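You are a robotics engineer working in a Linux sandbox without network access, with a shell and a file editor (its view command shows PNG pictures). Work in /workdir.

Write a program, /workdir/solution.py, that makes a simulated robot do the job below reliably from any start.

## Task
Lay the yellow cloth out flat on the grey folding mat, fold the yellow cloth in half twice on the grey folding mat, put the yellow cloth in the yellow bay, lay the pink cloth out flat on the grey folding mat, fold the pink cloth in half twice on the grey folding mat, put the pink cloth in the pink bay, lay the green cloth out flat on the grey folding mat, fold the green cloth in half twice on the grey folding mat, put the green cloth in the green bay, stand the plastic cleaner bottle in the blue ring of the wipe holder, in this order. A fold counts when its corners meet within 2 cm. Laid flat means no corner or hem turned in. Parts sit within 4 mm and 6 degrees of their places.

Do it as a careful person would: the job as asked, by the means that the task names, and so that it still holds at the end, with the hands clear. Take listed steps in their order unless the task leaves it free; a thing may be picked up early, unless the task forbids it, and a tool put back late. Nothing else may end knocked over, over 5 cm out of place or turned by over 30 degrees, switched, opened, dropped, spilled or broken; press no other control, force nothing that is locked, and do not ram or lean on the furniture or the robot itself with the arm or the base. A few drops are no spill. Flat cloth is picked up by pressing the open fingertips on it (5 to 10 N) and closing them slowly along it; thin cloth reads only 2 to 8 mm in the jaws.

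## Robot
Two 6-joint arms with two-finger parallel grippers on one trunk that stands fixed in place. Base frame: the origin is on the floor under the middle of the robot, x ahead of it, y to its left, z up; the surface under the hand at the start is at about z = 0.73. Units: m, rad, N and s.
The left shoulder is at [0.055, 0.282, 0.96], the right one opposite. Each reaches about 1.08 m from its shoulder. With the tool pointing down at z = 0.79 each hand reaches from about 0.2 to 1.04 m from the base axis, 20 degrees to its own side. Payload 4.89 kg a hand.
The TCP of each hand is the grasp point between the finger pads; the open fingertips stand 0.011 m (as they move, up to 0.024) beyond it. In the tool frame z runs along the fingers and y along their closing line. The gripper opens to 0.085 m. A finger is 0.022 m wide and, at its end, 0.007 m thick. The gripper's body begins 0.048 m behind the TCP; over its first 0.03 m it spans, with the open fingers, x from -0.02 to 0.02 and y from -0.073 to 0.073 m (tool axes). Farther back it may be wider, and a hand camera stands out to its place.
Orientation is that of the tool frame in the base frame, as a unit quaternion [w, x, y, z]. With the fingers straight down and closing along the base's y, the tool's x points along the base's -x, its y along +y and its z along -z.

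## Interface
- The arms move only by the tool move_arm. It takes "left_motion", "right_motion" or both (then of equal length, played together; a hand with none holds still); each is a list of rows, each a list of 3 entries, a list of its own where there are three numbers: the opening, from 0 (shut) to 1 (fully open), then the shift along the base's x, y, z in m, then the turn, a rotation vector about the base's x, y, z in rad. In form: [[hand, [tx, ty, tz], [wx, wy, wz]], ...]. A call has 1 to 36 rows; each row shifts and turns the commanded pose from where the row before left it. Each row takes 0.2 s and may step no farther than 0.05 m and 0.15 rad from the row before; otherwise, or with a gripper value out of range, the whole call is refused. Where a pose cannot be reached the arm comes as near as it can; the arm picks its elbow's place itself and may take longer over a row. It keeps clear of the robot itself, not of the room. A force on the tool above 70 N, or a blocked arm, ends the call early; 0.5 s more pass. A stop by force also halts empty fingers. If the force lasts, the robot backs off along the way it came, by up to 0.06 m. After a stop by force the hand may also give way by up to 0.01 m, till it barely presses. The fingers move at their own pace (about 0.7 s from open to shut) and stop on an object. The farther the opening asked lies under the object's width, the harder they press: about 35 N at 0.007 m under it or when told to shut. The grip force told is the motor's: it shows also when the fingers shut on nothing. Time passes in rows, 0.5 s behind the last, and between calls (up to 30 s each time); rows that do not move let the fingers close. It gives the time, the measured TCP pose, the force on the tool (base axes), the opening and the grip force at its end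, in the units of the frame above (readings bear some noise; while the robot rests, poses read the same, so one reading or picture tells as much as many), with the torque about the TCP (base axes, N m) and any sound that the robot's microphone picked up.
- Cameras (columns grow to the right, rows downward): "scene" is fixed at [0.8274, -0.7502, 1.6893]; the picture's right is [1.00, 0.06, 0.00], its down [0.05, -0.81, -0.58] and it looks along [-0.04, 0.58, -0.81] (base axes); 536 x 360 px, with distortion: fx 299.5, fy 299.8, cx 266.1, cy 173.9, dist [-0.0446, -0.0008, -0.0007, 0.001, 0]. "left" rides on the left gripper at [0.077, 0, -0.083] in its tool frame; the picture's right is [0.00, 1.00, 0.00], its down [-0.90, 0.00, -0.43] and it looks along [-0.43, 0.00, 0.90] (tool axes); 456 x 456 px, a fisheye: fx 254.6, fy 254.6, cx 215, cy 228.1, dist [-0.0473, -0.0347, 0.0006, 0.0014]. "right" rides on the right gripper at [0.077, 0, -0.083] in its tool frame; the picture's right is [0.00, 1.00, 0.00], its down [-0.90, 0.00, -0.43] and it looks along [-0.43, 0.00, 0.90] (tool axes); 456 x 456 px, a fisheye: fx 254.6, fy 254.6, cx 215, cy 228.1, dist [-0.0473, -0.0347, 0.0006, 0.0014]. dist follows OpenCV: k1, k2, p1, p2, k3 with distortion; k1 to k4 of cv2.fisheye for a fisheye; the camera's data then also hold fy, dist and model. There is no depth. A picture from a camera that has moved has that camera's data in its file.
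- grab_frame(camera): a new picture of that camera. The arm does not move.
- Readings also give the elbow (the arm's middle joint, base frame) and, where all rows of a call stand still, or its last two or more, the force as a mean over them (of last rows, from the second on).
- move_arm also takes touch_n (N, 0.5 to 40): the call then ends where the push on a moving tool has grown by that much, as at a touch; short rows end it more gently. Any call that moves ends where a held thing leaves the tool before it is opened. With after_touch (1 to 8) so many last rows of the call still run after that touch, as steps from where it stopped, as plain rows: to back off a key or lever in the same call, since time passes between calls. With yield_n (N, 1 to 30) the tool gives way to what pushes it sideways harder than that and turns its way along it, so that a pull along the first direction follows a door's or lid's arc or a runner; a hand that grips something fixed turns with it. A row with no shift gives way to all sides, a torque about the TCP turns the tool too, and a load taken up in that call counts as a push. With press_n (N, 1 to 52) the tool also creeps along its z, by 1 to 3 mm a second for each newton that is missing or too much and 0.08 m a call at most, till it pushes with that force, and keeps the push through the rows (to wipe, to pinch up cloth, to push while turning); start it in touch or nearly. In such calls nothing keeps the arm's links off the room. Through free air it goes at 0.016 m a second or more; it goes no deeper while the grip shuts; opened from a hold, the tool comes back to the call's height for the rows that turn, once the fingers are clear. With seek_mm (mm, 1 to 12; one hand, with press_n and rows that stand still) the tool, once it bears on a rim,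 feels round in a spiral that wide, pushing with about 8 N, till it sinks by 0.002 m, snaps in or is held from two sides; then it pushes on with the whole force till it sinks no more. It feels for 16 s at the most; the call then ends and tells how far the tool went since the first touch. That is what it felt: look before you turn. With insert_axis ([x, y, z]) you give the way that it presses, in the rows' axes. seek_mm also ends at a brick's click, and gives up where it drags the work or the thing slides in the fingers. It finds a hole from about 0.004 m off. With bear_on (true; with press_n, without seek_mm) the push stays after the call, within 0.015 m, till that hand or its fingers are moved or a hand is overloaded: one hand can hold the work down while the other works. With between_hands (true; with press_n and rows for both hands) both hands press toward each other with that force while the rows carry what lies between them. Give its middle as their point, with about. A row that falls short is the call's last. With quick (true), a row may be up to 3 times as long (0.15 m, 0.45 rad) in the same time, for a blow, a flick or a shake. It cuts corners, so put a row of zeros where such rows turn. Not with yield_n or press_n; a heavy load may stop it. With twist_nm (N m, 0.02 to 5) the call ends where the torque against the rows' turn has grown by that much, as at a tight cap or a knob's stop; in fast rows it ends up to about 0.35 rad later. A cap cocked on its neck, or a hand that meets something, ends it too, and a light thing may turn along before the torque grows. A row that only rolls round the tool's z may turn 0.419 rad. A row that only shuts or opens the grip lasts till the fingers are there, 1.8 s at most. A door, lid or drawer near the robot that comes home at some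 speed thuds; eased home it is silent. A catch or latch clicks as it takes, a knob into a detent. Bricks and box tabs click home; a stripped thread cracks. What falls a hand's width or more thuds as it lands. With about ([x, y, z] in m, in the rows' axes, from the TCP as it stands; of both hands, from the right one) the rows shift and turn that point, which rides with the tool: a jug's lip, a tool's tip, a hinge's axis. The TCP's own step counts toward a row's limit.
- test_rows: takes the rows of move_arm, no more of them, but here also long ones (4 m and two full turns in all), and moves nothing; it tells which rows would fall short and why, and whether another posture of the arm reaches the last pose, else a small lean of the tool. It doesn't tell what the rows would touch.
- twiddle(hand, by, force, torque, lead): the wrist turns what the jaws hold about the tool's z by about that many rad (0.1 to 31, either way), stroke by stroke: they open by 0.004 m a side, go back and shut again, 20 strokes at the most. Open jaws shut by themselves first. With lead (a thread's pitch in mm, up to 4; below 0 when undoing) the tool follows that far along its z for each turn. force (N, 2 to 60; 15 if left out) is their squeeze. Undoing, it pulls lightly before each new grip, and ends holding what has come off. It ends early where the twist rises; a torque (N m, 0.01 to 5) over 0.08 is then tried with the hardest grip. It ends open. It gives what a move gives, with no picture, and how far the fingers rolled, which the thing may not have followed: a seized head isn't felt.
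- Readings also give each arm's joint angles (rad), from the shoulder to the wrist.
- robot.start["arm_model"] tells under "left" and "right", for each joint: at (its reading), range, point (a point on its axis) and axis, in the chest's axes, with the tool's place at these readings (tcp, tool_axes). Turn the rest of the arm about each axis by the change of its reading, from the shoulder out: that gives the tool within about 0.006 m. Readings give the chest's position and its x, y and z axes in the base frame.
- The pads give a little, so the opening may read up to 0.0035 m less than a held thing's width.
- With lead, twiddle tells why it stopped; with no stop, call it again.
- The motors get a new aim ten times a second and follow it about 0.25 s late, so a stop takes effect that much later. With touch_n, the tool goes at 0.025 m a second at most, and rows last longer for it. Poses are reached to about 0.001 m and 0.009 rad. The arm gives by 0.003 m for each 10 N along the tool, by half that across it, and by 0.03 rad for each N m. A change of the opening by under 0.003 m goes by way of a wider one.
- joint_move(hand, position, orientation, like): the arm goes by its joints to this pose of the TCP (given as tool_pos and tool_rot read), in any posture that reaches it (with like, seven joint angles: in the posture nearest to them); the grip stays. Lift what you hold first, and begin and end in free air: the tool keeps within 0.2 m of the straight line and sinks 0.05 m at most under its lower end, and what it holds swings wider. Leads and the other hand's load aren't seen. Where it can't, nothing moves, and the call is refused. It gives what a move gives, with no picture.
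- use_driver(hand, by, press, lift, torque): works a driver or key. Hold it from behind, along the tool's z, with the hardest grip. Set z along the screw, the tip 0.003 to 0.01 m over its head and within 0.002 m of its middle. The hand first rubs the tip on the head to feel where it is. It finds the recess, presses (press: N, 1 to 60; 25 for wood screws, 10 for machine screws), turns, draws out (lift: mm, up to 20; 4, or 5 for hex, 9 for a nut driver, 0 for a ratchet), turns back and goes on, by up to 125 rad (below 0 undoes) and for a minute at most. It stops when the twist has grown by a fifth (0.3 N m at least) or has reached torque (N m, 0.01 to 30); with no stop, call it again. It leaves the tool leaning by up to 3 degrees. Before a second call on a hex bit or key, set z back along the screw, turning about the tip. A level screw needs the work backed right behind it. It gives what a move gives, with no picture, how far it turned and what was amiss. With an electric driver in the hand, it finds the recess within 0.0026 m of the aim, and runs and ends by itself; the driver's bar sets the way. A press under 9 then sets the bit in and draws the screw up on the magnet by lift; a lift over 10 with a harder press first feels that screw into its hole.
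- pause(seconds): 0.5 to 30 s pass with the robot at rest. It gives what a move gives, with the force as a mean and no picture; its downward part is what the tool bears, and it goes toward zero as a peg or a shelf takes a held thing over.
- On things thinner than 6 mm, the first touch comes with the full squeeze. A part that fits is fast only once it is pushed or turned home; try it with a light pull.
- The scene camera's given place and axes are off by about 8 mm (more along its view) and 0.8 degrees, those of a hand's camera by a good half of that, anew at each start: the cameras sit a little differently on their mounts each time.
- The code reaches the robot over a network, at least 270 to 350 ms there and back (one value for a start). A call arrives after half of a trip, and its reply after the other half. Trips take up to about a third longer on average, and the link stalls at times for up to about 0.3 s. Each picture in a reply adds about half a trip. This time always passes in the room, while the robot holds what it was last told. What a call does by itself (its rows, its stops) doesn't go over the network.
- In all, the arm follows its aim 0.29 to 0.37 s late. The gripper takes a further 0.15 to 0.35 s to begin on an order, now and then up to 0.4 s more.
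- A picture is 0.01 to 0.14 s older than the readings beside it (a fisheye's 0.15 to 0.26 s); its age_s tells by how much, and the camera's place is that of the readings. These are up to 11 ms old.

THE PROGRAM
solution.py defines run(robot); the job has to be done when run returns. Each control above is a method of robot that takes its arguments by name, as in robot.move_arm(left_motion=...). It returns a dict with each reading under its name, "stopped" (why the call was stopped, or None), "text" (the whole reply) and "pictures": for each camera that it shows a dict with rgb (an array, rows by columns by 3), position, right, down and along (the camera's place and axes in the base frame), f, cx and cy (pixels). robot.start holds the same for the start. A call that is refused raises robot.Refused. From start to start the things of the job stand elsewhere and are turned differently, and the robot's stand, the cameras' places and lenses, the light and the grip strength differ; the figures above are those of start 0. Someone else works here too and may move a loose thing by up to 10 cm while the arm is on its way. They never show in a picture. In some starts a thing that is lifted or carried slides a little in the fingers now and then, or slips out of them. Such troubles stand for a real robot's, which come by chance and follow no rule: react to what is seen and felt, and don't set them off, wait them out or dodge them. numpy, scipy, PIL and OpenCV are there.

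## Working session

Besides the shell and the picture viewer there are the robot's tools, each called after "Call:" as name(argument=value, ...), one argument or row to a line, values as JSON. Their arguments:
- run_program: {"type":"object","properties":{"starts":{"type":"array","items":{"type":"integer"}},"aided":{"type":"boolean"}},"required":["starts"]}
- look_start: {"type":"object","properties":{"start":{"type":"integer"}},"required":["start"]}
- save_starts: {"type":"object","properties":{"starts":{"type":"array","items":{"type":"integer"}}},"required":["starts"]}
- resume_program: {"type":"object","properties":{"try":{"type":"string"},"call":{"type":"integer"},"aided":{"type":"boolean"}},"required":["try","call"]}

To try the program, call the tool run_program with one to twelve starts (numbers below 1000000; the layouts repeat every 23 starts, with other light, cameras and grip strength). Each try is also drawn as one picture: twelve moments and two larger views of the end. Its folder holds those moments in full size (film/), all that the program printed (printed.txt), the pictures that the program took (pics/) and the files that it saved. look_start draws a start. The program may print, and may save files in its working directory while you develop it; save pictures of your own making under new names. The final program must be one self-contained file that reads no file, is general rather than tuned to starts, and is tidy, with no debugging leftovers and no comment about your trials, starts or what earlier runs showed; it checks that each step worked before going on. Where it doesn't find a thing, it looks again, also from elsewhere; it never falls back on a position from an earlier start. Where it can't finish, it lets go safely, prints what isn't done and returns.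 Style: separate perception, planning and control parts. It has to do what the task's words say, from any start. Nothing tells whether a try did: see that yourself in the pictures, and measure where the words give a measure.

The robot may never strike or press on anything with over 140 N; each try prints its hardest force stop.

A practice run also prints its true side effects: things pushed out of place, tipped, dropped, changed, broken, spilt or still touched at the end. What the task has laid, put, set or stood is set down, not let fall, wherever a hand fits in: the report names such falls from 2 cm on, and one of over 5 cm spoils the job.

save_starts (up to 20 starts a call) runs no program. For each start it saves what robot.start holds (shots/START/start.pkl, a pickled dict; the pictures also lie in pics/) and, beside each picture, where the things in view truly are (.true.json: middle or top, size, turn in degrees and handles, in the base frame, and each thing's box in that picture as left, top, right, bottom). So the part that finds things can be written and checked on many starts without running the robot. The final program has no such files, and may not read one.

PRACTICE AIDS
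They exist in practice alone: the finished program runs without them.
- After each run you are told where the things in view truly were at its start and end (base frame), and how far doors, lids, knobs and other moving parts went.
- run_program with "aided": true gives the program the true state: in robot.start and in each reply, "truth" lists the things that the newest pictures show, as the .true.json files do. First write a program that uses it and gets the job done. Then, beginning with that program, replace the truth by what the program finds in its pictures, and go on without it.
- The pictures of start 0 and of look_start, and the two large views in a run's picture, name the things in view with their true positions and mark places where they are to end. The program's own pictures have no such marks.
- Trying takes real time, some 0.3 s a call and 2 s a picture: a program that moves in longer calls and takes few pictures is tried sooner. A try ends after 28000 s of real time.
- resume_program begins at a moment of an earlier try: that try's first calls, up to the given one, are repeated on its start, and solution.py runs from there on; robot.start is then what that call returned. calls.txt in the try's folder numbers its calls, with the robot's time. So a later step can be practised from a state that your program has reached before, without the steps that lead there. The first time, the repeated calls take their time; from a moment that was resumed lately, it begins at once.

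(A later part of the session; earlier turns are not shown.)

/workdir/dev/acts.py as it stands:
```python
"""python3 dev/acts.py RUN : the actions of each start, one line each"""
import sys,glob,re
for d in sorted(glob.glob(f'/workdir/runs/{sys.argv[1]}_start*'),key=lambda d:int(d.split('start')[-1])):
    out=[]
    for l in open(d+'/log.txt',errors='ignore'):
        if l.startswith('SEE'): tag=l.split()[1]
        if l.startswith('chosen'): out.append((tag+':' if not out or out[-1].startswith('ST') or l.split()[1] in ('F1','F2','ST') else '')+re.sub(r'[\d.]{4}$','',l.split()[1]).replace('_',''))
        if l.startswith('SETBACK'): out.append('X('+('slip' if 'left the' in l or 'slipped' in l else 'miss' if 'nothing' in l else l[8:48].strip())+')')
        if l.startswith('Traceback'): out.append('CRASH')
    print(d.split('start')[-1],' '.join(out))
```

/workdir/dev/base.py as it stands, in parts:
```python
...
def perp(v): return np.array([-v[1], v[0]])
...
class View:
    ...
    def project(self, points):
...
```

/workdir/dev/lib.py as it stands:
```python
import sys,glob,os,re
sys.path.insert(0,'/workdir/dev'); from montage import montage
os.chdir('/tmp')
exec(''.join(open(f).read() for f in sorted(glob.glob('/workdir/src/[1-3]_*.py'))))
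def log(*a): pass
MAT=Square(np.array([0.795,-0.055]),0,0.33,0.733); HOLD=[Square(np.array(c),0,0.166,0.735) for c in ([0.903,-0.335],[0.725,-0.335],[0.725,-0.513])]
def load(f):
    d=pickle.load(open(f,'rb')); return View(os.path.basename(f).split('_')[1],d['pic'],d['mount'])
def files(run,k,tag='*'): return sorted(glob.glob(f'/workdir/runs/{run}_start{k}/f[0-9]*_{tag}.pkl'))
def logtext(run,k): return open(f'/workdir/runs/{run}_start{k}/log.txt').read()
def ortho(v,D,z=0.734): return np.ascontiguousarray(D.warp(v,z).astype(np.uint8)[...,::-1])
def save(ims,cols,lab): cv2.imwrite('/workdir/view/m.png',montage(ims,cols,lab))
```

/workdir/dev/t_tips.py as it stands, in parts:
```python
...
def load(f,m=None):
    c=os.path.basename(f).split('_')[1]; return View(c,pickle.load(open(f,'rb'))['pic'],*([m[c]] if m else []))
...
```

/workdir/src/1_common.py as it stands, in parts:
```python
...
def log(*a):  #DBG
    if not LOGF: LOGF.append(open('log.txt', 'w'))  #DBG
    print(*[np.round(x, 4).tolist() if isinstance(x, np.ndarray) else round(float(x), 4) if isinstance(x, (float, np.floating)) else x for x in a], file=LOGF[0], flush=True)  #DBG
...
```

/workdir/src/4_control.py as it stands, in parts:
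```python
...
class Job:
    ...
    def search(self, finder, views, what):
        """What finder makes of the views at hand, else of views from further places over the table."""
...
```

```bash
cd /workdir; python3 - <<'EOF'
import re,glob,numpy as np
for kind in ('F1','F2'):
    C=[]
    for d in glob.glob('runs/01[67]_start*'):
        B=re.split(r'\n(?=SEE)',open(d+'/log.txt').read())
        for a,b in zip(B,B[1:]):
            if 'chosen '+kind in a and 'SETBACK' not in a:
                C.append(eval(re.search(r'centre (\[.*?\])',b).group(1))+[float(re.search(r'yaw (\S+)',b).group(1))])
    C=np.array(C); print(kind,len(C),np.percentile(C,[10,50,90],axis=0).round(3))
EOF
```

```text
F1 97 [[ 0.786 -0.051 -0.692]
 [ 0.788 -0.048 -0.675]
 [ 0.791 -0.046 -0.655]]
F2 80 [[ 0.777 -0.059 -0.118]
 [ 0.782 -0.051 -0.016]
 [ 0.786 -0.042  0.067]]
```

Call:
run_program(
  starts=[83,84,85,86,87,88,89,90,91,92,93,94],
)

```text
start 83: the program ran to its end; ended at 811 s after 308 calls; force stops 0; side effects: none; picture: runs/018_start83/film.png
truly, at the start (base frame, m): yellow cloth middle [0.764, 0.237, 0.749]; grey folding mat top [0.795, -0.055, 0.733], turned -90.0 degrees; yellow bay top [0.903, -0.335, 0.735], turned -90.0 degrees; pink cloth middle [0.952, 0.2, 0.752]; pink bay top [0.725, -0.335, 0.735], turned -90.0 degrees; green cloth middle [0.814, 0.395, 0.746]; green bay top [0.725, -0.513, 0.735], turned -90.0 degrees; plastic cleaner bottle middle [1.057, -0.088, 0.804], turned -114.0 degrees
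truly, at the end (base frame, m): yellow cloth middle [0.762, 0.229, 0.747]; grey folding mat top [0.795, -0.055, 0.733], turned -90.0 degrees; yellow bay top [0.903, -0.335, 0.735], turned -90.0 degrees; pink cloth middle [0.952, 0.2, 0.752]; pink bay top [0.725, -0.335, 0.735], turned -90.0 degrees; green cloth middle [0.798, -0.045, 0.738]; green bay top [0.725, -0.513, 0.735], turned -90.0 degrees; plastic cleaner bottle middle [1.057, -0.088, 0.804], turned -114.0 degrees
time cap

start 84: the program ran to its end; ended at 842 s after 329 calls; force stops 0; side effects: none; picture: runs/018_start84/film.png
truly, at the start (base frame, m): yellow cloth middle [0.726, 0.2, 0.743]; grey folding mat top [0.795, -0.055, 0.733], turned -90.0 degrees; yellow bay top [0.903, -0.335, 0.735], turned -90.0 degrees; pink cloth middle [0.964, 0.201, 0.75]; pink bay top [0.725, -0.335, 0.735], turned -90.0 degrees; green cloth middle [0.814, 0.395, 0.746]; green bay top [0.725, -0.513, 0.735], turned -90.0 degrees; plastic cleaner bottle middle [1.064, -0.291, 0.804], turned 104.0 degrees; sample cup middle [0.88, 0.65, 1.13], turned 180.0 degrees
truly, at the end (base frame, m): yellow cloth middle [0.909, -0.331, 0.741]; grey folding mat top [0.795, -0.055, 0.733], turned -90.0 degrees; yellow bay top [0.903, -0.335, 0.735], turned -90.0 degrees; pink cloth middle [0.722, -0.335, 0.74]; pink bay top [0.725, -0.335, 0.735], turned -90.0 degrees; green cloth middle [0.814, 0.395, 0.746]; green bay top [0.725, -0.513, 0.735], turned -90.0 degrees; plastic cleaner bottle middle [1.064, -0.291, 0.804], turned 104.0 degrees; sample cup middle [0.88, 0.65, 1.13], turned 180.0 degrees; sample cup middle [0.97, 0.64, 1.13], turned 180.0 degrees; sample cup middle [1.06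, 0.65, 1.13], turned 180.0 degrees
time cap

start 85: the program ran to its end; ended at 842 s after 311 calls; force stops 0; side effects: none; picture: runs/018_start85/film.png
truly, at the start (base frame, m): yellow cloth middle [0.764, 0.237, 0.749]; grey folding mat top [0.795, -0.055, 0.733], turned -90.0 degrees; yellow bay top [0.903, -0.335, 0.735], turned -90.0 degrees; pink cloth middle [0.977, 0.212, 0.748]; pink bay top [0.725, -0.335, 0.735], turned -90.0 degrees; green cloth middle [0.814, 0.395, 0.746]; green bay top [0.725, -0.513, 0.735], turned -90.0 degrees; plastic cleaner bottle middle [1.058, -0.107, 0.804], turned -168.0 degrees
truly, at the end (base frame, m): yellow cloth middle [0.672, -0.059, 0.734]; grey folding mat top [0.795, -0.055, 0.733], turned -90.0 degrees; yellow bay top [0.903, -0.335, 0.735], turned -90.0 degrees; pink cloth middle [0.977, 0.212, 0.748]; pink bay top [0.725, -0.335, 0.735], turned -90.0 degrees; green cloth middle [0.73, -0.51, 0.741]; green bay top [0.725, -0.513, 0.735], turned -90.0 degrees; plastic cleaner bottle middle [1.058, -0.107, 0.804], turned -168.0 degrees
time cap

start 86: the program ran to its end; ended at 837 s after 311 calls; force stops 0; side effects: none; picture: runs/018_start86/film.png
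truly, at the start (base frame, m): yellow cloth middle [0.764, 0.237, 0.749]; grey folding mat top [0.795, -0.055, 0.733], turned -90.0 degrees; yellow bay top [0.903, -0.335, 0.735], turned -90.0 degrees; pink cloth middle [0.951, 0.17, 0.746]; pink bay top [0.725, -0.335, 0.735], turned -90.0 degrees; green cloth middle [0.814, 0.395, 0.746]; green bay top [0.725, -0.513, 0.735], turned -90.0 degrees; plastic cleaner bottle middle [1.103, -0.228, 0.804], turned -120.0 degrees
truly, at the end (base frame, m): yellow cloth middle [0.786, -0.06, 0.743]; grey folding mat top [0.795, -0.055, 0.733], turned -90.0 degrees; yellow bay top [0.903, -0.335, 0.735], turned -90.0 degrees; pink cloth middle [0.951, 0.17, 0.746]; pink bay top [0.725, -0.335, 0.735], turned -90.0 degrees; green cloth middle [0.734, -0.511, 0.742]; green bay top [0.725, -0.513, 0.735], turned -90.0 degrees; plastic cleaner bottle middle [1.103, -0.228, 0.804], turned -120.0 degrees; sample cup middle [0.88, 0.65, 1.13], turned 180.0 degrees
time cap

start 87: the program ran to its end; ended at 826 s after 312 calls; force stops 0; side effects: none; picture: runs/018_start87/film.png
truly, at the start (base frame, m): yellow cloth middle [0.764, 0.237, 0.749]; grey folding mat top [0.795, -0.055, 0.733], turned -90.0 degrees; yellow bay top [0.903, -0.335, 0.735], turned -90.0 degrees; pink cloth middle [0.931, 0.229, 0.746]; pink bay top [0.725, -0.335, 0.735], turned -90.0 degrees; green cloth middle [0.814, 0.395, 0.746]; green bay top [0.725, -0.513, 0.735], turned -90.0 degrees; plastic cleaner bottle middle [1.045, -0.179, 0.804], turned -48.0 degrees; sample cup middle [0.88, 0.65, 1.13], turned 180.0 degrees; sample cup middle [0.97, 0.64, 1.13], turned 180.0 degrees
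truly, at the end (base frame, m): yellow cloth middle [0.78, -0.053, 0.736]; grey folding mat top [0.795, -0.055, 0.733], turned -90.0 degrees; yellow bay top [0.903, -0.335, 0.735], turned -90.0 degrees; pink cloth middle [0.931, 0.229, 0.746]; pink bay top [0.725, -0.335, 0.735], turned -90.0 degrees; green cloth middle [0.721, -0.502, 0.741]; green bay top [0.725, -0.513, 0.735], turned -90.0 degrees; plastic cleaner bottle middle [1.045, -0.179, 0.804], turned -48.0 degrees
time cap

start 88: the program ran to its end; ended at 839 s after 313 calls; force stops 0; side effects: none; picture: runs/018_start88/film.png
truly, at the start (base frame, m): yellow cloth middle [0.764, 0.237, 0.749]; grey folding mat top [0.795, -0.055, 0.733], turned -90.0 degrees; yellow bay top [0.903, -0.335, 0.735], turned -90.0 degrees; pink cloth middle [0.979, 0.197, 0.746]; pink bay top [0.725, -0.335, 0.735], turned -90.0 degrees; green cloth middle [0.814, 0.395, 0.746]; green bay top [0.725, -0.513, 0.735], turned -90.0 degrees; plastic cleaner bottle middle [1.084, -0.19, 0.804], turned -58.0 degrees
truly, at the end (base frame, m): yellow cloth middle [0.764, 0.236, 0.749]; grey folding mat top [0.795, -0.055, 0.733], turned -90.0 degrees; yellow bay top [0.903, -0.335, 0.735], turned -90.0 degrees; pink cloth middle [0.731, -0.325, 0.741]; pink bay top [0.725, -0.335, 0.735], turned -90.0 degrees; green cloth middle [0.775, -0.079, 0.737]; green bay top [0.725, -0.513, 0.735], turned -90.0 degrees; plastic cleaner bottle middle [1.084, -0.19, 0.804], turned -58.0 degrees
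time cap

start 89: the program ran to its end; ended at 882 s after 332 calls; force stops 0; side effects: none; picture: runs/018_start89/film.png
truly, at the start (base frame, m): yellow cloth middle [0.764, 0.237, 0.749]; grey folding mat top [0.795, -0.055, 0.733], turned -90.0 degrees; yellow bay top [0.903, -0.335, 0.735], turned -90.0 degrees; pink cloth middle [0.94, 0.209, 0.75]; pink bay top [0.725, -0.335, 0.735], turned -90.0 degrees; green cloth middle [0.814, 0.395, 0.746]; green bay top [0.725, -0.513, 0.735], turned -90.0 degrees; plastic cleaner bottle middle [1.069, -0.321, 0.804], turned -18.0 degrees; sample cup middle [0.88, 0.65, 1.13], turned 180.0 degrees
truly, at the end (base frame, m): yellow cloth middle [0.913, -0.338, 0.742]; grey folding mat top [0.795, -0.055, 0.733], turned -90.0 degrees; yellow bay top [0.903, -0.335, 0.735], turned -90.0 degrees; pink cloth middle [0.726, -0.328, 0.742]; pink bay top [0.725, -0.335, 0.735], turned -90.0 degrees; green cloth middle [0.814, 0.395, 0.746]; green bay top [0.725, -0.513, 0.735], turned -90.0 degrees; plastic cleaner bottle middle [1.069, -0.321, 0.804], turned -18.0 degrees; sample cup middle [0.97, 0.64, 1.13], turned 180.0 degrees; sample cup middle [1.06, 0.65, 1.13], turned 180.0 degrees
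time cap

start 90: the program ran to its end; ended at 832 s after 307 calls; force stops 0; side effects: none; picture: runs/018_start90/film.png
truly, at the start (base frame, m): yellow cloth middle [0.764, 0.237, 0.749]; grey folding mat top [0.795, -0.055, 0.733], turned -90.0 degrees; yellow bay top [0.903, -0.335, 0.735], turned -90.0 degrees; pink cloth middle [0.928, 0.181, 0.75]; pink bay top [0.725, -0.335, 0.735], turned -90.0 degrees; green cloth middle [0.814, 0.395, 0.746]; green bay top [0.725, -0.513, 0.735], turned -90.0 degrees; plastic cleaner bottle middle [1.071, -0.153, 0.804], turned -159.0 degrees
truly, at the end (base frame, m): yellow cloth middle [0.911, -0.331, 0.741]; grey folding mat top [0.795, -0.055, 0.733], turned -90.0 degrees; yellow bay top [0.903, -0.335, 0.735], turned -90.0 degrees; pink cloth middle [0.717, -0.332, 0.743]; pink bay top [0.725, -0.335, 0.735], turned -90.0 degrees; green cloth middle [0.762, -0.042, 0.739]; green bay top [0.725, -0.513, 0.735], turned -90.0 degrees; plastic cleaner bottle middle [1.071, -0.153, 0.804], turned -159.0 degrees
time cap

start 91: the program ran to its end; ended at 908 s after 355 calls; force stops 0; side effects: none; picture: runs/018_start91/film.png
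truly, at the start (base frame, m): yellow cloth middle [0.711, 0.199, 0.747]; grey folding mat top [0.795, -0.055, 0.733], turned -90.0 degrees; yellow bay top [0.903, -0.335, 0.735], turned -90.0 degrees; pink cloth middle [0.927, 0.189, 0.746]; pink bay top [0.725, -0.335, 0.735], turned -90.0 degrees; green cloth middle [0.814, 0.395, 0.746]; green bay top [0.725, -0.513, 0.735], turned -90.0 degrees; plastic cleaner bottle middle [1.052, -0.161, 0.804], turned 36.0 degrees
truly, at the end (base frame, m): yellow cloth middle [0.908, -0.329, 0.743]; grey folding mat top [0.795, -0.055, 0.733], turned -90.0 degrees; yellow bay top [0.903, -0.335, 0.735], turned -90.0 degrees; pink cloth middle [0.738, -0.326, 0.743]; pink bay top [0.725, -0.335, 0.735], turned -90.0 degrees; green cloth middle [0.814, 0.395, 0.746]; green bay top [0.725, -0.513, 0.735], turned -90.0 degrees; plastic cleaner bottle middle [1.052, -0.161, 0.804], turned 36.0 degrees; sample cup middle [0.88, 0.65, 1.13], turned 180.0 degrees; sample cup middle [0.97, 0.64, 1.13], turned 180.0 degrees; sample cup middle [1.06, 0.65, 1.13], turned 180.0 degrees
time cap

start 92: the program ran to its end; ended at 925 s after 324 calls; force stops 0; side effects: none; picture: runs/018_start92/film.png
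truly, at the start (base frame, m): yellow cloth middle [0.764, 0.237, 0.749]; grey folding mat top [0.795, -0.055, 0.733], turned -90.0 degrees; yellow bay top [0.903, -0.335, 0.735], turned -90.0 degrees; pink cloth middle [0.939, 0.2, 0.747]; pink bay top [0.725, -0.335, 0.735], turned -90.0 degrees; green cloth middle [0.814, 0.395, 0.746]; green bay top [0.725, -0.513, 0.735], turned -90.0 degrees; plastic cleaner bottle middle [1.09, -0.19, 0.804], turned 61.0 degrees
truly, at the end (base frame, m): yellow cloth middle [0.764, 0.236, 0.749]; grey folding mat top [0.795, -0.055, 0.733], turned -90.0 degrees; yellow bay top [0.903, -0.335, 0.735], turned -90.0 degrees; pink cloth middle [0.724, -0.329, 0.742]; pink bay top [0.725, -0.335, 0.735], turned -90.0 degrees; green cloth middle [0.752, 0.127, 0.739]; green bay top [0.725, -0.513, 0.735], turned -90.0 degrees; plastic cleaner bottle middle [1.09, -0.19, 0.804], turned 61.0 degrees
time cap

start 93: the program ran to its end; ended at 872 s after 342 calls; force stops 0; side effects: none; picture: runs/018_start93/film.png
truly, at the start (base frame, m): yellow cloth middle [0.72, 0.205, 0.744]; grey folding mat top [0.795, -0.055, 0.733], turned -90.0 degrees; yellow bay top [0.903, -0.335, 0.735], turned -90.0 degrees; pink cloth middle [0.978, 0.183, 0.748]; pink bay top [0.725, -0.335, 0.735], turned -90.0 degrees; green cloth middle [0.814, 0.395, 0.746]; green bay top [0.725, -0.513, 0.735], turned -90.0 degrees; plastic cleaner bottle middle [1.058, -0.077, 0.804], turned 41.0 degrees; sample cup middle [0.88, 0.65, 1.13], turned 180.0 degrees; sample cup middle [0.97, 0.64, 1.13], turned 180.0 degrees
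truly, at the end (base frame, m): yellow cloth middle [0.895, -0.332, 0.741]; grey folding mat top [0.795, -0.055, 0.733], turned -90.0 degrees; yellow bay top [0.903, -0.335, 0.735], turned -90.0 degrees; pink cloth middle [0.978, 0.183, 0.748]; pink bay top [0.725, -0.335, 0.735], turned -90.0 degrees; green cloth middle [0.814, 0.395, 0.746]; green bay top [0.725, -0.513, 0.735], turned -90.0 degrees; plastic cleaner bottle middle [1.058, -0.077, 0.804], turned 41.0 degrees; sample cup middle [0.97, 0.64, 1.13], turned 180.0 degrees; sample cup middle [1.06, 0.65, 1.13], turned 180.0 degrees
time cap

start 94: the program ran to its end; ended at 872 s after 336 calls; force stops 0; side effects: none; picture: runs/018_start94/film.png
truly, at the start (base frame, m): yellow cloth middle [0.763, 0.237, 0.749]; grey folding mat top [0.795, -0.055, 0.733], turned -90.0 degrees; yellow bay top [0.903, -0.335, 0.735], turned -90.0 degrees; pink cloth middle [0.978, 0.191, 0.747]; pink bay top [0.725, -0.335, 0.735], turned -90.0 degrees; green cloth middle [0.813, 0.396, 0.746]; green bay top [0.725, -0.513, 0.735], turned -90.0 degrees; plastic cleaner bottle middle [1.099, -0.3, 0.804], turned -100.0 degrees; sample cup middle [0.88, 0.65, 1.13], turned -180.0 degrees
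truly, at the end (base frame, m): yellow cloth middle [0.763, 0.237, 0.749]; grey folding mat top [0.795, -0.055, 0.733], turned -90.0 degrees; yellow bay top [0.903, -0.335, 0.735], turned -90.0 degrees; pink cloth middle [0.72, -0.318, 0.741]; pink bay top [0.725, -0.335, 0.735], turned -90.0 degrees; green cloth middle [0.813, 0.396, 0.746]; green bay top [0.725, -0.513, 0.735], turned -90.0 degrees; plastic cleaner bottle middle [1.099, -0.3, 0.804], turned -100.0 degrees; sample cup middle [0.97, 0.64, 1.13], turned -180.0 degrees; sample cup middle [1.06, 0.65, 1.13], turned -180.0 degrees
time cap
```

```bash
cd /workdir; python3 dev/acts.py 018 | cut -c1-700
```

```text
83 g0:T T S X(slip) S P2D TOW RUB11 g7:F1 g8:F2 X(the fingers did not get hold of the clot) S S T X(slip) S S P2D TOW RUB11 g17:F1 g18:F2 T S P1 P1 P2V TOW g25:F1 g26:F2 X(the fingers did not get hold of the clot)
84 y0:S P2V TOW y3:F1 y4:F2 T T S P2 P2V TOW y11:F1 y12:F2 y13:ST T S S X(slip) S P2 S P1 P2D TOW p23:F1 p24:F2 p25:ST
85 g0:T T K X(slip) K P1 P2D TOW g7:F1 g8:F2 T S S P1 RUB23 P2D TOW g16:F1 g17:F2 g18:ST T S P2D TOW y23:F1 y24:F2 X(slip) P2 RUB28 P2D
86 g0:T S S P1 P1 P2V TOW g7:F1 g8:F2 T T S K P2D TOW g15:F1 g16:F2 g17:ST T S P2 P2V TOW y23:F1 y24:F2
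87 g0:T T K X(slip) K P1 X(the fingers did not get hold of the clot) P1 P1 RUB18 RUB18 P2D TOW g11:F1 g12:F2 X(the fingers did not get hold of the clot) S P1 P2V TOW RUB9 g18:F1 g19:F2 g20:ST T T T T K P2
88 p0:T T K P2V TOW p5:F1 p6:F2 T T S P1 P2D TOW p13:F1 p14:F2 p15:ST T T K P2 P2D TOW g22:F1 g23:F2 X(the fingers did not get hold of the clot) S
89 y0:T K P2V TOW y4:F1 y5:F2 y6:ST T T T P1 P0 P2D TOW RUB11 p15:F1 p16:F2 T T S P1 P1 P2V TOW p24:F1 p25:F2 p26:ST
90 y0:T S K S P1 P1 P2D TOW RUB15 P2V TOW y11:F1 y12:F2 y13:ST T S P0 P1 P2V TOW p20:F1 p21:F2 p22:ST T T S
91 y0:T K P2D P2V TOW y5:F1 y6:F2 T T T T S P1 P1 P2V TOW RUB10 RUB7 y18:F1 y19:F2 y20:ST T S P1 P2D TOW p26:F1 p27:F2 p28:ST
92 p0:T T S K P1 P2V TOW p7:F1 p8:F2 p9:ST T S S P2V TOW g15:F1 g16:F2 X(slip) T T T X(slip) T T T T T T T T T S
93 y0:T K P1 P2D TOW RUB11 y6:F1 y7:F2 T S P1 S P1 S P0 P2D TOW P2V TOW y19:F1 y20:F2 X(the fingers did not get hold of the clot) S P2D TOW y24:F1 y25:F2 y26:ST
94 p0:T S S P2 P2V TOW p6:F1 p7:F2 X(the fingers did not get hold of the clot) P2 P2D TOW p11:F1 p12:F2 T S S P2V TOW RUB11 p19:F1 S P1 P1 P2V TOW RUB13 RUB11 p27:F1 p28:F2 p29:ST
```

```bash
cd /workdir; cat > dev/f5.py <<'EOF'
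"""python3 dev/f5.py RUN: table of F1/F2 with modes"""
exec(open('/workdir/dev/lib.py').read())
def folds(run):
    rows=[]
    for d in sorted(glob.glob(f'/workdir/runs/{run}_start*'),key=lambda d:int(d.split('start')[-1])):
        k=d.split('start')[-1]; B=re.split(r'\n(?=SEE)',logtext(run,k))
        for i,b in enumerate(B):
            if 'chosen F2' not in b or i+1>=len(B): continue
            mode=lambda t: eval(re.search(r'MODE (.*)',t).group(1))
            see=lambda t: re.search(r'SEE (\w+) area (\S+) centre (\[.*?\]) sides (\[.*?\])',t)
            q=re.search(r'QUART (\S+) (\S+) (\[.*?\]) (\S+) (\S+)',B[i+1])
            gaps=' '.join('/'.join('%.1f'%(1000*g) for g in eval(x).values()) for x in re.findall(r'PINCH (.*)',b))
            x=re.search('SETBACK (.*)',b)
            rows.append(dict(k=k,tag=see(b).group(1),next=see(B[i+1]).group(1),m1=mode(B[i-1]),m2=mode(b),short=sorted(eval(see(b).group(4)))[:2],gaps=gaps,
                 res=x.group(1)[:16] if x else 'OK' if 'FOLDS 2' in B[i+1] else 'no',q=q.groups() if q else None,text=b,after=B[i+1]))
    return rows
if __name__=='__main__':
    for r in sorted(folds(sys.argv[1]),key=lambda r:(r['m2'].get('tilt'),r['m1'].get('iron'))):
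        print(r['k'],r['tag'],'F1iron',int(r['m1'].get('iron',0)),'short',r['short'],'F2',int(r['m2'].get('iron',0)),r['m2'].get('tilt'),r['gaps'],'|',r['res'],r['q'])
EOF
python3 dev/f5.py 018
```

```text
85 g8 F1iron 0 short [0.124, 0.1254] F2 1 0.0 4.5/1.9 | no ('0.0061', '0.014', '[0.0015, 0.0198, 0.0031]', '1.0286', '0.1705')
86 g8 F1iron 0 short [0.1264, 0.1298] F2 1 0.0 3.6/2.0 | no ('0.0108', '0.007', '[0.0044, 0.0012, 0.0171]', '1.0355', '0.1833')
88 p14 F1iron 0 short [0.1238, 0.1302] F2 1 0.0 3.5/2.2 | OK ('0.0044', '-0.0024', '[0.0036, 0.0026, 0.0071]', '0.959', '0.0172')
93 y20 F1iron 0 short [0.1248, 0.1255] F2 1 0.0 2.2/0.1 6.4/0.0 | the fingers did  None
83 g8 F1iron 1 short [0.1275, 0.1284] F2 1 0.0 2.3/2.8 2.1/2.8 | the fingers did  None
84 y12 F1iron 1 short [0.122, 0.1251] F2 1 0.0 4.0/1.9 | OK ('0.0023', '0.0011', '[0.008, 0.0022, 0.0047]', '0.9694', '0.095')
87 g12 F1iron 1 short [0.125, 0.1267] F2 1 0.0 1.3/2.1 2.4/1.6 | the fingers did  None
89 y5 F1iron 1 short [0.1257, 0.1258] F2 1 0.0 3.4/2.5 | OK ('0.0048', '-0.0004', '[0.0017, 0.006, 0.0051]', '0.9425', '0.1173')
90 y12 F1iron 1 short [0.1243, 0.1272] F2 1 0.0 5.0/4.9 | OK ('0.0097', '0.0002', '[0.0045, 0.0026, 0.0133]', '1.0168', '0.0801')
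91 y19 F1iron 1 short [0.1257, 0.1281] F2 1 0.0 3.9/1.5 | OK ('0.0063', '0.0018', '[0.0021, 0.0073, 0.0055]', '0.9958', '0.0513')
94 p12 F1iron 1 short [0.1262, 0.1272] F2 1 0.0 3.9/1.9 | no ('0.0185', '-0.0003', '[0.0049, 0.0003, 0.0178]', '1.0318', '0.1461')
88 g23 F1iron 0 short [0.1242, 0.1314] F2 1 0.4 2.3/2.7 2.1/1.9 | the fingers did  None
89 p25 F1iron 0 short [0.1239, 0.1249] F2 1 0.4 3.7/0.1 3.7/2.3 | OK ('0.008', '0.0076', '[0.0068, 0.0094, 0.0091]', '1.0431', '0.0207')
91 y6 F1iron 0 short [0.1261, 0.1263] F2 1 0.4 3.5/1.7 | no ('0.0086', '0.0179', '[0.0158, 0.0097, 0.0027]', '1.0558', '0.172')
83 g18 F1iron 1 short [0.125, 0.1264] F2 1 0.4 4.7/2.3 | no ('0.0096', '0.0109', '[0.0046, 0.003, 0.0174]', '1.0645', '0.1188')
84 p24 F1iron 1 short [0.1223, 0.1273] F2 1 0.4 4.1/2.1 | OK ('0.0059', '0.0043', '[0.0021, 0.0054, 0.005]', '1.0101', '0.0494')
85 y24 F1iron 1 short [0.1265, 0.1267] F2 1 0.4  | stopped in row 4 None
86 y24 F1iron 1 short [0.1256, 0.1273] F2 1 0.4 1.9/1.9 2.7/1.9 | no ('0.0332', '0.0399', '[0.003, 0.0299, 0.003]', '1.3516', '0.6122')
87 g19 F1iron 1 short [0.1236, 0.127] F2 1 0.4 0.3/2.3 3.7/1.7 | OK ('0.0018', '0.0056', '[0.0049, 0.003, 0.0088]', '1.0073', '0.0275')
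92 g16 F1iron 1 short [0.1241, 0.127] F2 1 0.4 3.9/4.4 | stopped in row 4 None
93 y25 F1iron 1 short [0.1242, 0.1266] F2 1 0.4 4.1/2.3 | OK ('0.0091', '0.006', '[0.006, 0.0133, 0.0134]', '1.0343', '0.0633')
94 p7 F1iron 1 short [0.124, 0.127] F2 1 0.4 3.3/0.0 3.3/0.1 | the fingers did  None
92 p8 F1iron 0 short [0.1225, 0.1248] F2 0 0.6 3.8/2.1 | OK ('0.009', '0.0013', '[0.0035, 0.0024, 0.0047]', '1.0147', '0.0374')
83 g26 F1iron 1 short [0.1263, 0.1266] F2 0 0.6 2.0/2.0 2.0/2.0 | the fingers did  None
84 y4 F1iron 1 short [0.1246, 0.1273] F2 0 0.6 4.1/1.7 | no ('0.007', '0.007', '[0.0048, 0.0028, 0.0198]', '1.025', '0.1112')
85 g17 F1iron 1 short [0.1198, 0.1223] F2 0 0.6 3.9/1.9 | OK ('0.0049', '-0.001', '[0.0018, 0.0039, 0.0099]', '0.9895', '0.0856')
86 g16 F1iron 1 short [0.123, 0.1274] F2 0 0.6 4.3/2.2 | OK ('0.0069', '0.005', '[0.0036, 0.0017, 0.0125]', '1.0117', '0.0699')
88 p6 F1iron 1 short [0.1213, 0.1228] F2 0 0.6 1.6/2.4 3.7/2.0 | no ('0.0076', '0.0156', '[0.0046, 0.0223, 0.0082]', '1.0295', '0.1693')
89 p16 F1iron 1 short [0.1242, 0.127] F2 0 0.6 3.6/2.4 | no ('0.007', '0.0209', '[0.0042, 0.0209, 0.0028]', '1.0238', '0.2087')
90 p21 F1iron 1 short [0.1241, 0.1267] F2 0 0.6 4.8/2.5 | OK ('0.0083', '0.0071', '[0.0024, 0.0069, 0.0101]', '1.0186', '0.0808')
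91 p27 F1iron 1 short [0.1252, 0.1287] F2 0 0.6 4.0/2.1 | OK ('0.01', '0.0038', '[0.006, 0.0086, 0.0002]', '1.0503', '0.0289')
93 y7 F1iron 1 short [0.1254, 0.1272] F2 0 0.6 2.2/2.8 3.1/2.8 | no ('0.031', '0.0241', '[0.0111, 0.043, 0.0093]', '1.1693', '0.2077')
94 p28 F1iron 1 short [0.1268, 0.1278] F2 0 0.6 3.9/1.9 | OK ('0.0075', '0.0003', '[0.0052, 0.0026, 0.0073]', '0.9881', '0.0835')
```

```bash
cd /workdir; cat > dev/gv.py <<'EOF'
"""python3 dev/gv.py RUN q|h lo hi: grazing views, upright, projected on the vertical plane of the edge"""
exec(open('/workdir/dev/f5.py').read().split("if __name__")[0])
def sharp(g,a=1.5): g=g.astype(np.float32); return np.clip(g+a*(g-cv2.GaussianBlur(g,(0,0),6)),0,255).astype(np.uint8)
def graze(run,k,tag,W=620,H=200):
    F=files(run,k,tag); m=re.search(rf'GRAZE {tag} (\[.*?\]) (\[.*?\])',logtext(run,k))
    if not F: return np.zeros((H,W,3),np.uint8)
    e,o=np.array(eval(m.group(1))),np.array(eval(m.group(2))); v=load(F[0]); s=0.165/W
    u,w=np.meshgrid((np.arange(W)-W/2)*s,(H*0.72-np.arange(H))*s)
    P=np.dstack([e[0]+u*perp(o)[0],e[1]+u*perp(o)[1],0.733+w])
    return sharp(cv2.remap(v.rgb,v.project(P).astype(np.float32),None,cv2.INTER_CUBIC)[...,::-1])
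if __name__=='__main__':
    run,kind=sys.argv[1:3]; ims=[];lab=[]
    R=folds(run)
    if kind=='q': R=sorted([r for r in R if r['res'] in('OK','no')],key=lambda r:(r['m2'].get('tilt'),r['res']))
    else: R=sorted(R,key=lambda r:r['m1'].get('iron'))
    for r in R[int(sys.argv[3]):int(sys.argv[4])]:
        ims.append(graze(run,r['k'],kind+(r['next'] if kind=='q' else r['tag']))); lab.append('%s %s i%d t%s %s'%(r['k'],r['tag'],r['m1'].get('iron'),r['m2'].get('tilt'),r['res']))
    print(len(R)); save(ims,3,lab)
EOF
python3 dev/gv.py 018 q 0 30
```

```text
25
```

View /workdir/view/m.png

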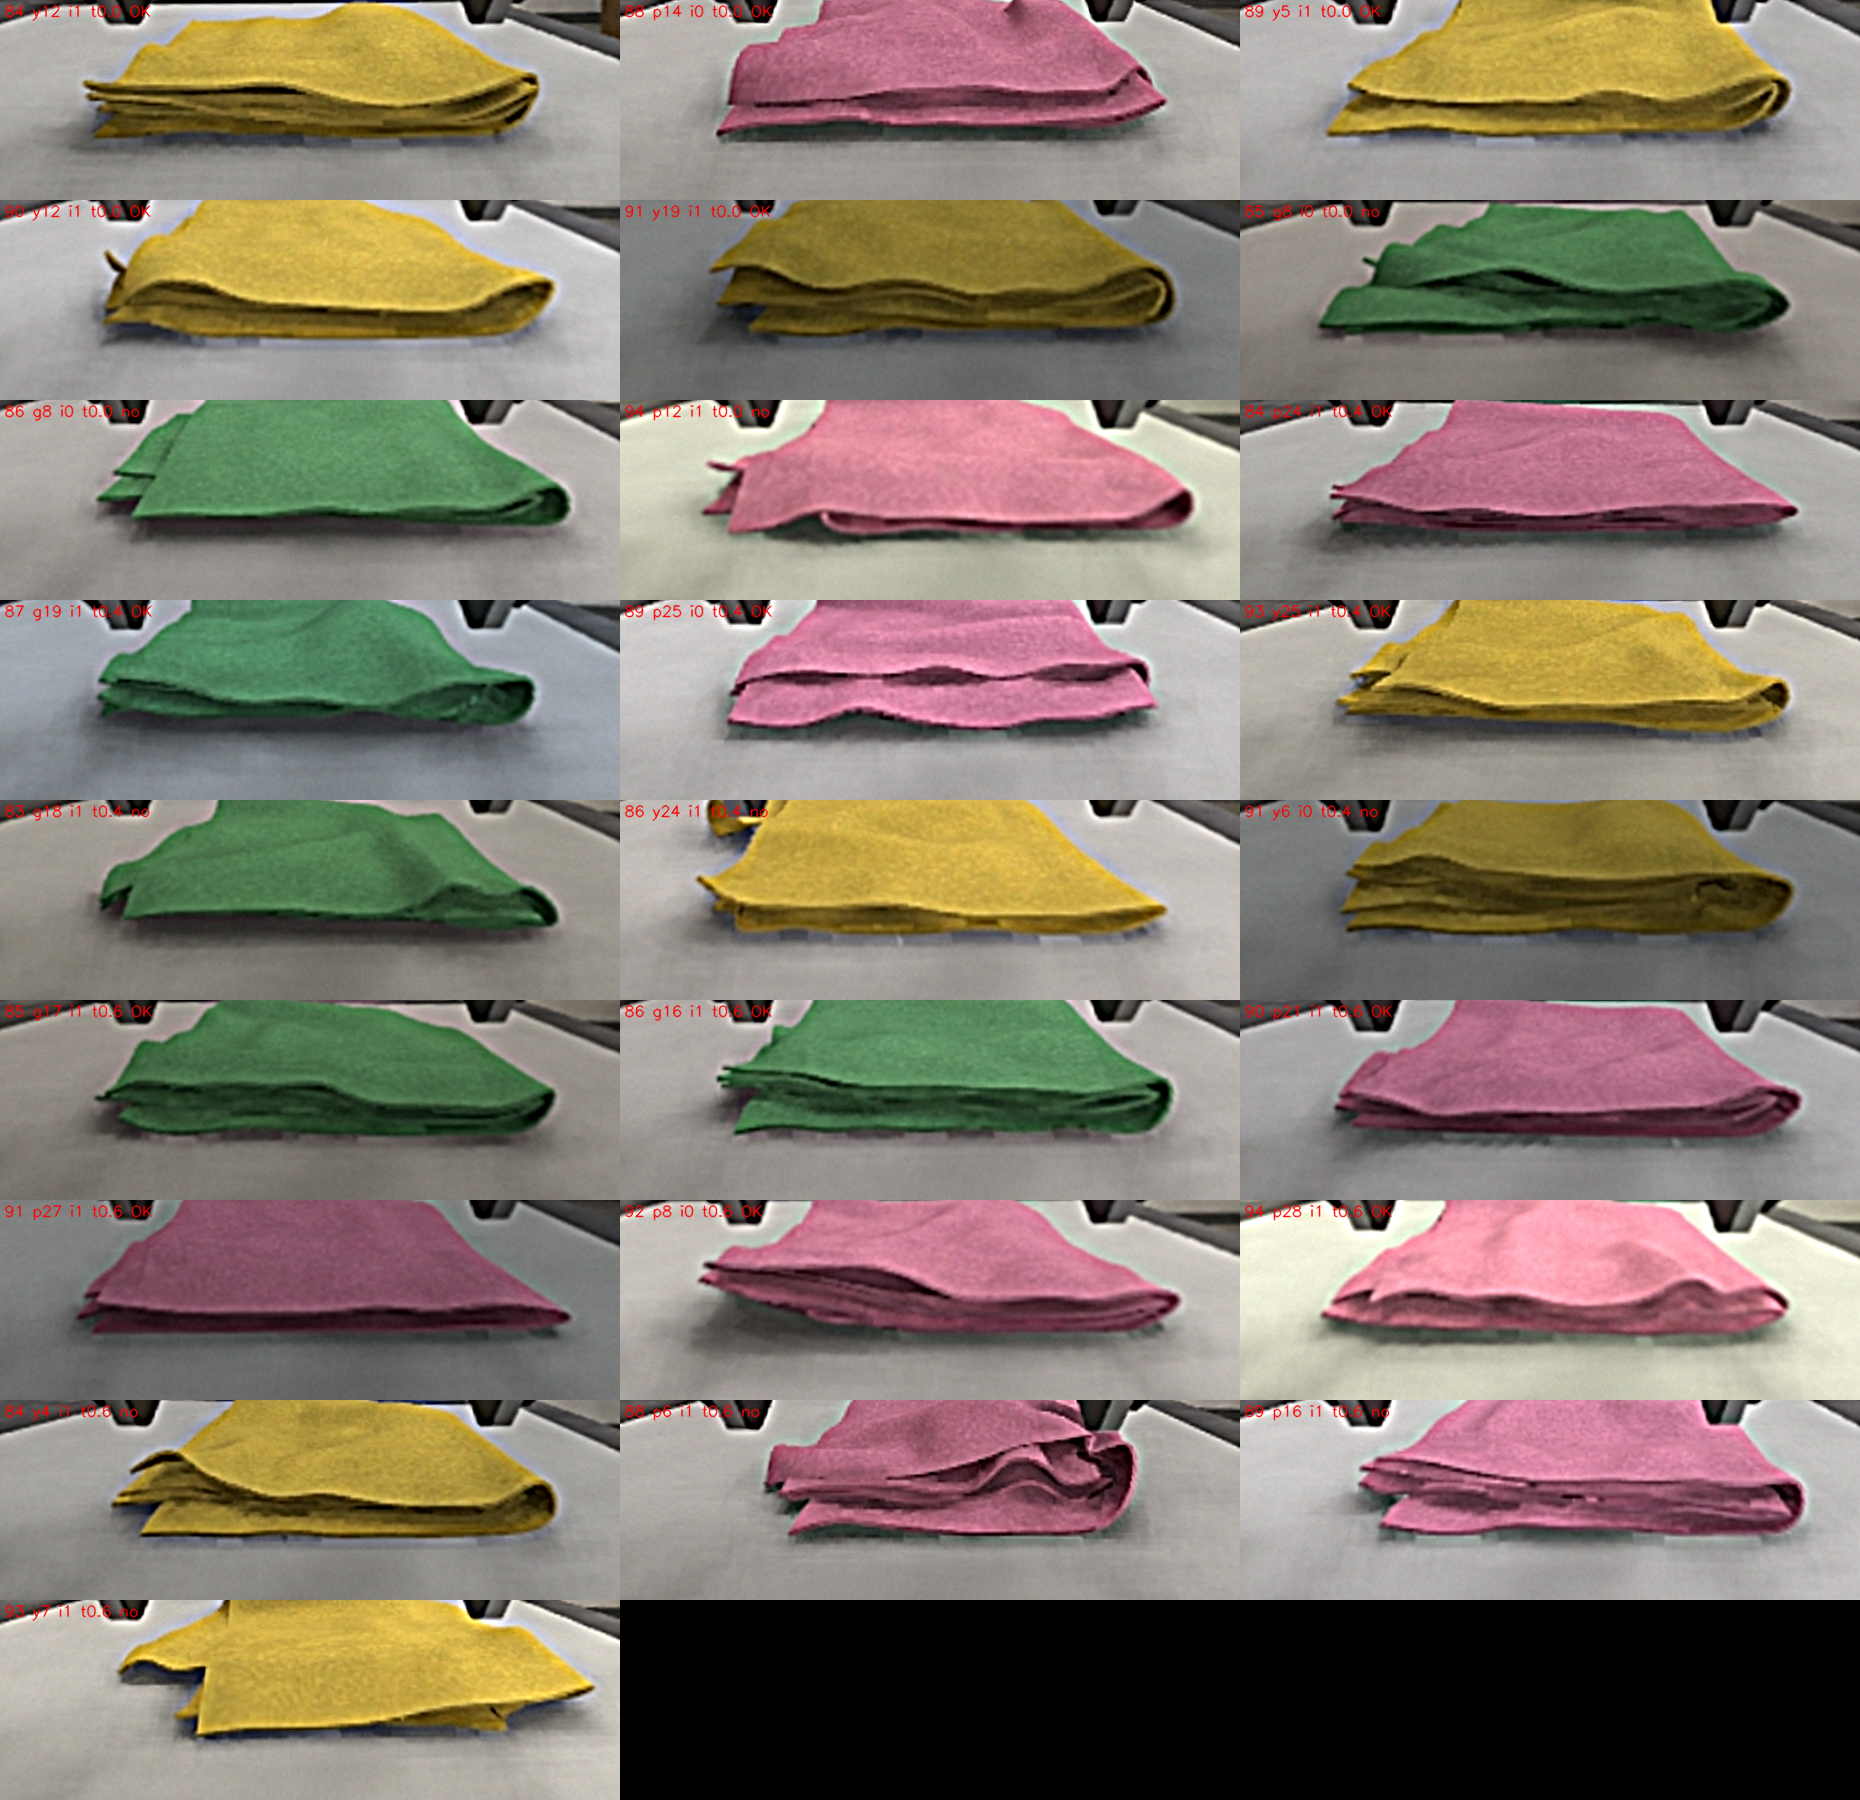

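```bash
cd /workdir; cat > dev/tv.py <<'EOF'
"""python3 dev/tv.py RUN S COLS OK|no|bay: canonical top views (crease up, loose side left)"""
exec(open('/workdir/dev/f5.py').read().split("if __name__")[0])
def sharp(g,a=1.5,s=5): g=g.astype(np.float32); return np.clip(g+a*(g-cv2.GaussianBlur(g,(0,0),s)),0,255).astype(np.uint8)
def frame(run,k,tag):
    m=re.search(rf'LOOSE {tag} (\[.*?\]) (\[.*?\]) (\[.*?\])',logtext(run,k))
    if not m: return None
    cr,lo,c=(np.array(eval(x)) for x in m.groups()); return c,cr,perp(cr)*np.sign(perp(cr)@lo)
def canon(run,k,tag,kind,S,half=0.09):
    F=files(run,k,kind+('bay' if 'x' in tag else 'mat')+tag)
    if not F: return np.zeros((S,S,3),np.uint8)
    c,cr,side=frame(run,k,tag)
    v=load(F[0]); u=np.linspace(-half,half,S); xy=c-u[:,None,None]*cr-u[None,:,None]*side
    return sharp(cv2.remap(v.rgb,v.project(np.dstack([xy,np.full((S,S),0.741 if 'x' in tag else 0.739)])).astype(np.float32),None,cv2.INTER_CUBIC)[...,::-1])
if __name__=='__main__':
    run,S,cols,sel=sys.argv[1],int(sys.argv[2]),int(sys.argv[3]),sys.argv[4]; ims=[];lab=[]
    for r in sorted(folds(run),key=lambda r:r['m2'].get('tilt',0)):
        if sel=='no' and r['res']=='no':
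            ims.append(canon(run,r['k'],r['next'],'l',S)); lab.append('%s %s t%s %s'%(r['k'],r['tag'],r['m2'].get('tilt'),r['gaps']))
        if sel=='OK' and r['res']=='OK':
            ims.append(canon(run,r['k'],r['next'],'l',S)); lab.append('%s %s t%s %s'%(r['k'],r['tag'],r['m2'].get('tilt'),r['gaps']))
            M=eval(re.search(r'MODE (.*)',r['after']).group(1)); g=re.findall(r"PINCH \{'right': (\S+)\}",r['after'])
            ims.append(canon(run,r['k'],r['next']+'x1','l',S)); lab.append('%s %s g%s %s %s'%(M.get('rel'),M.get('aside'),g,'pr'*('PROPPED' in r['after']),re.findall(r'STOWED (\S+)',r['after'])))
    save(ims,cols,lab)
EOF
python3 dev/tv.py 018 320 6 OK
```

```text
(no output)
```

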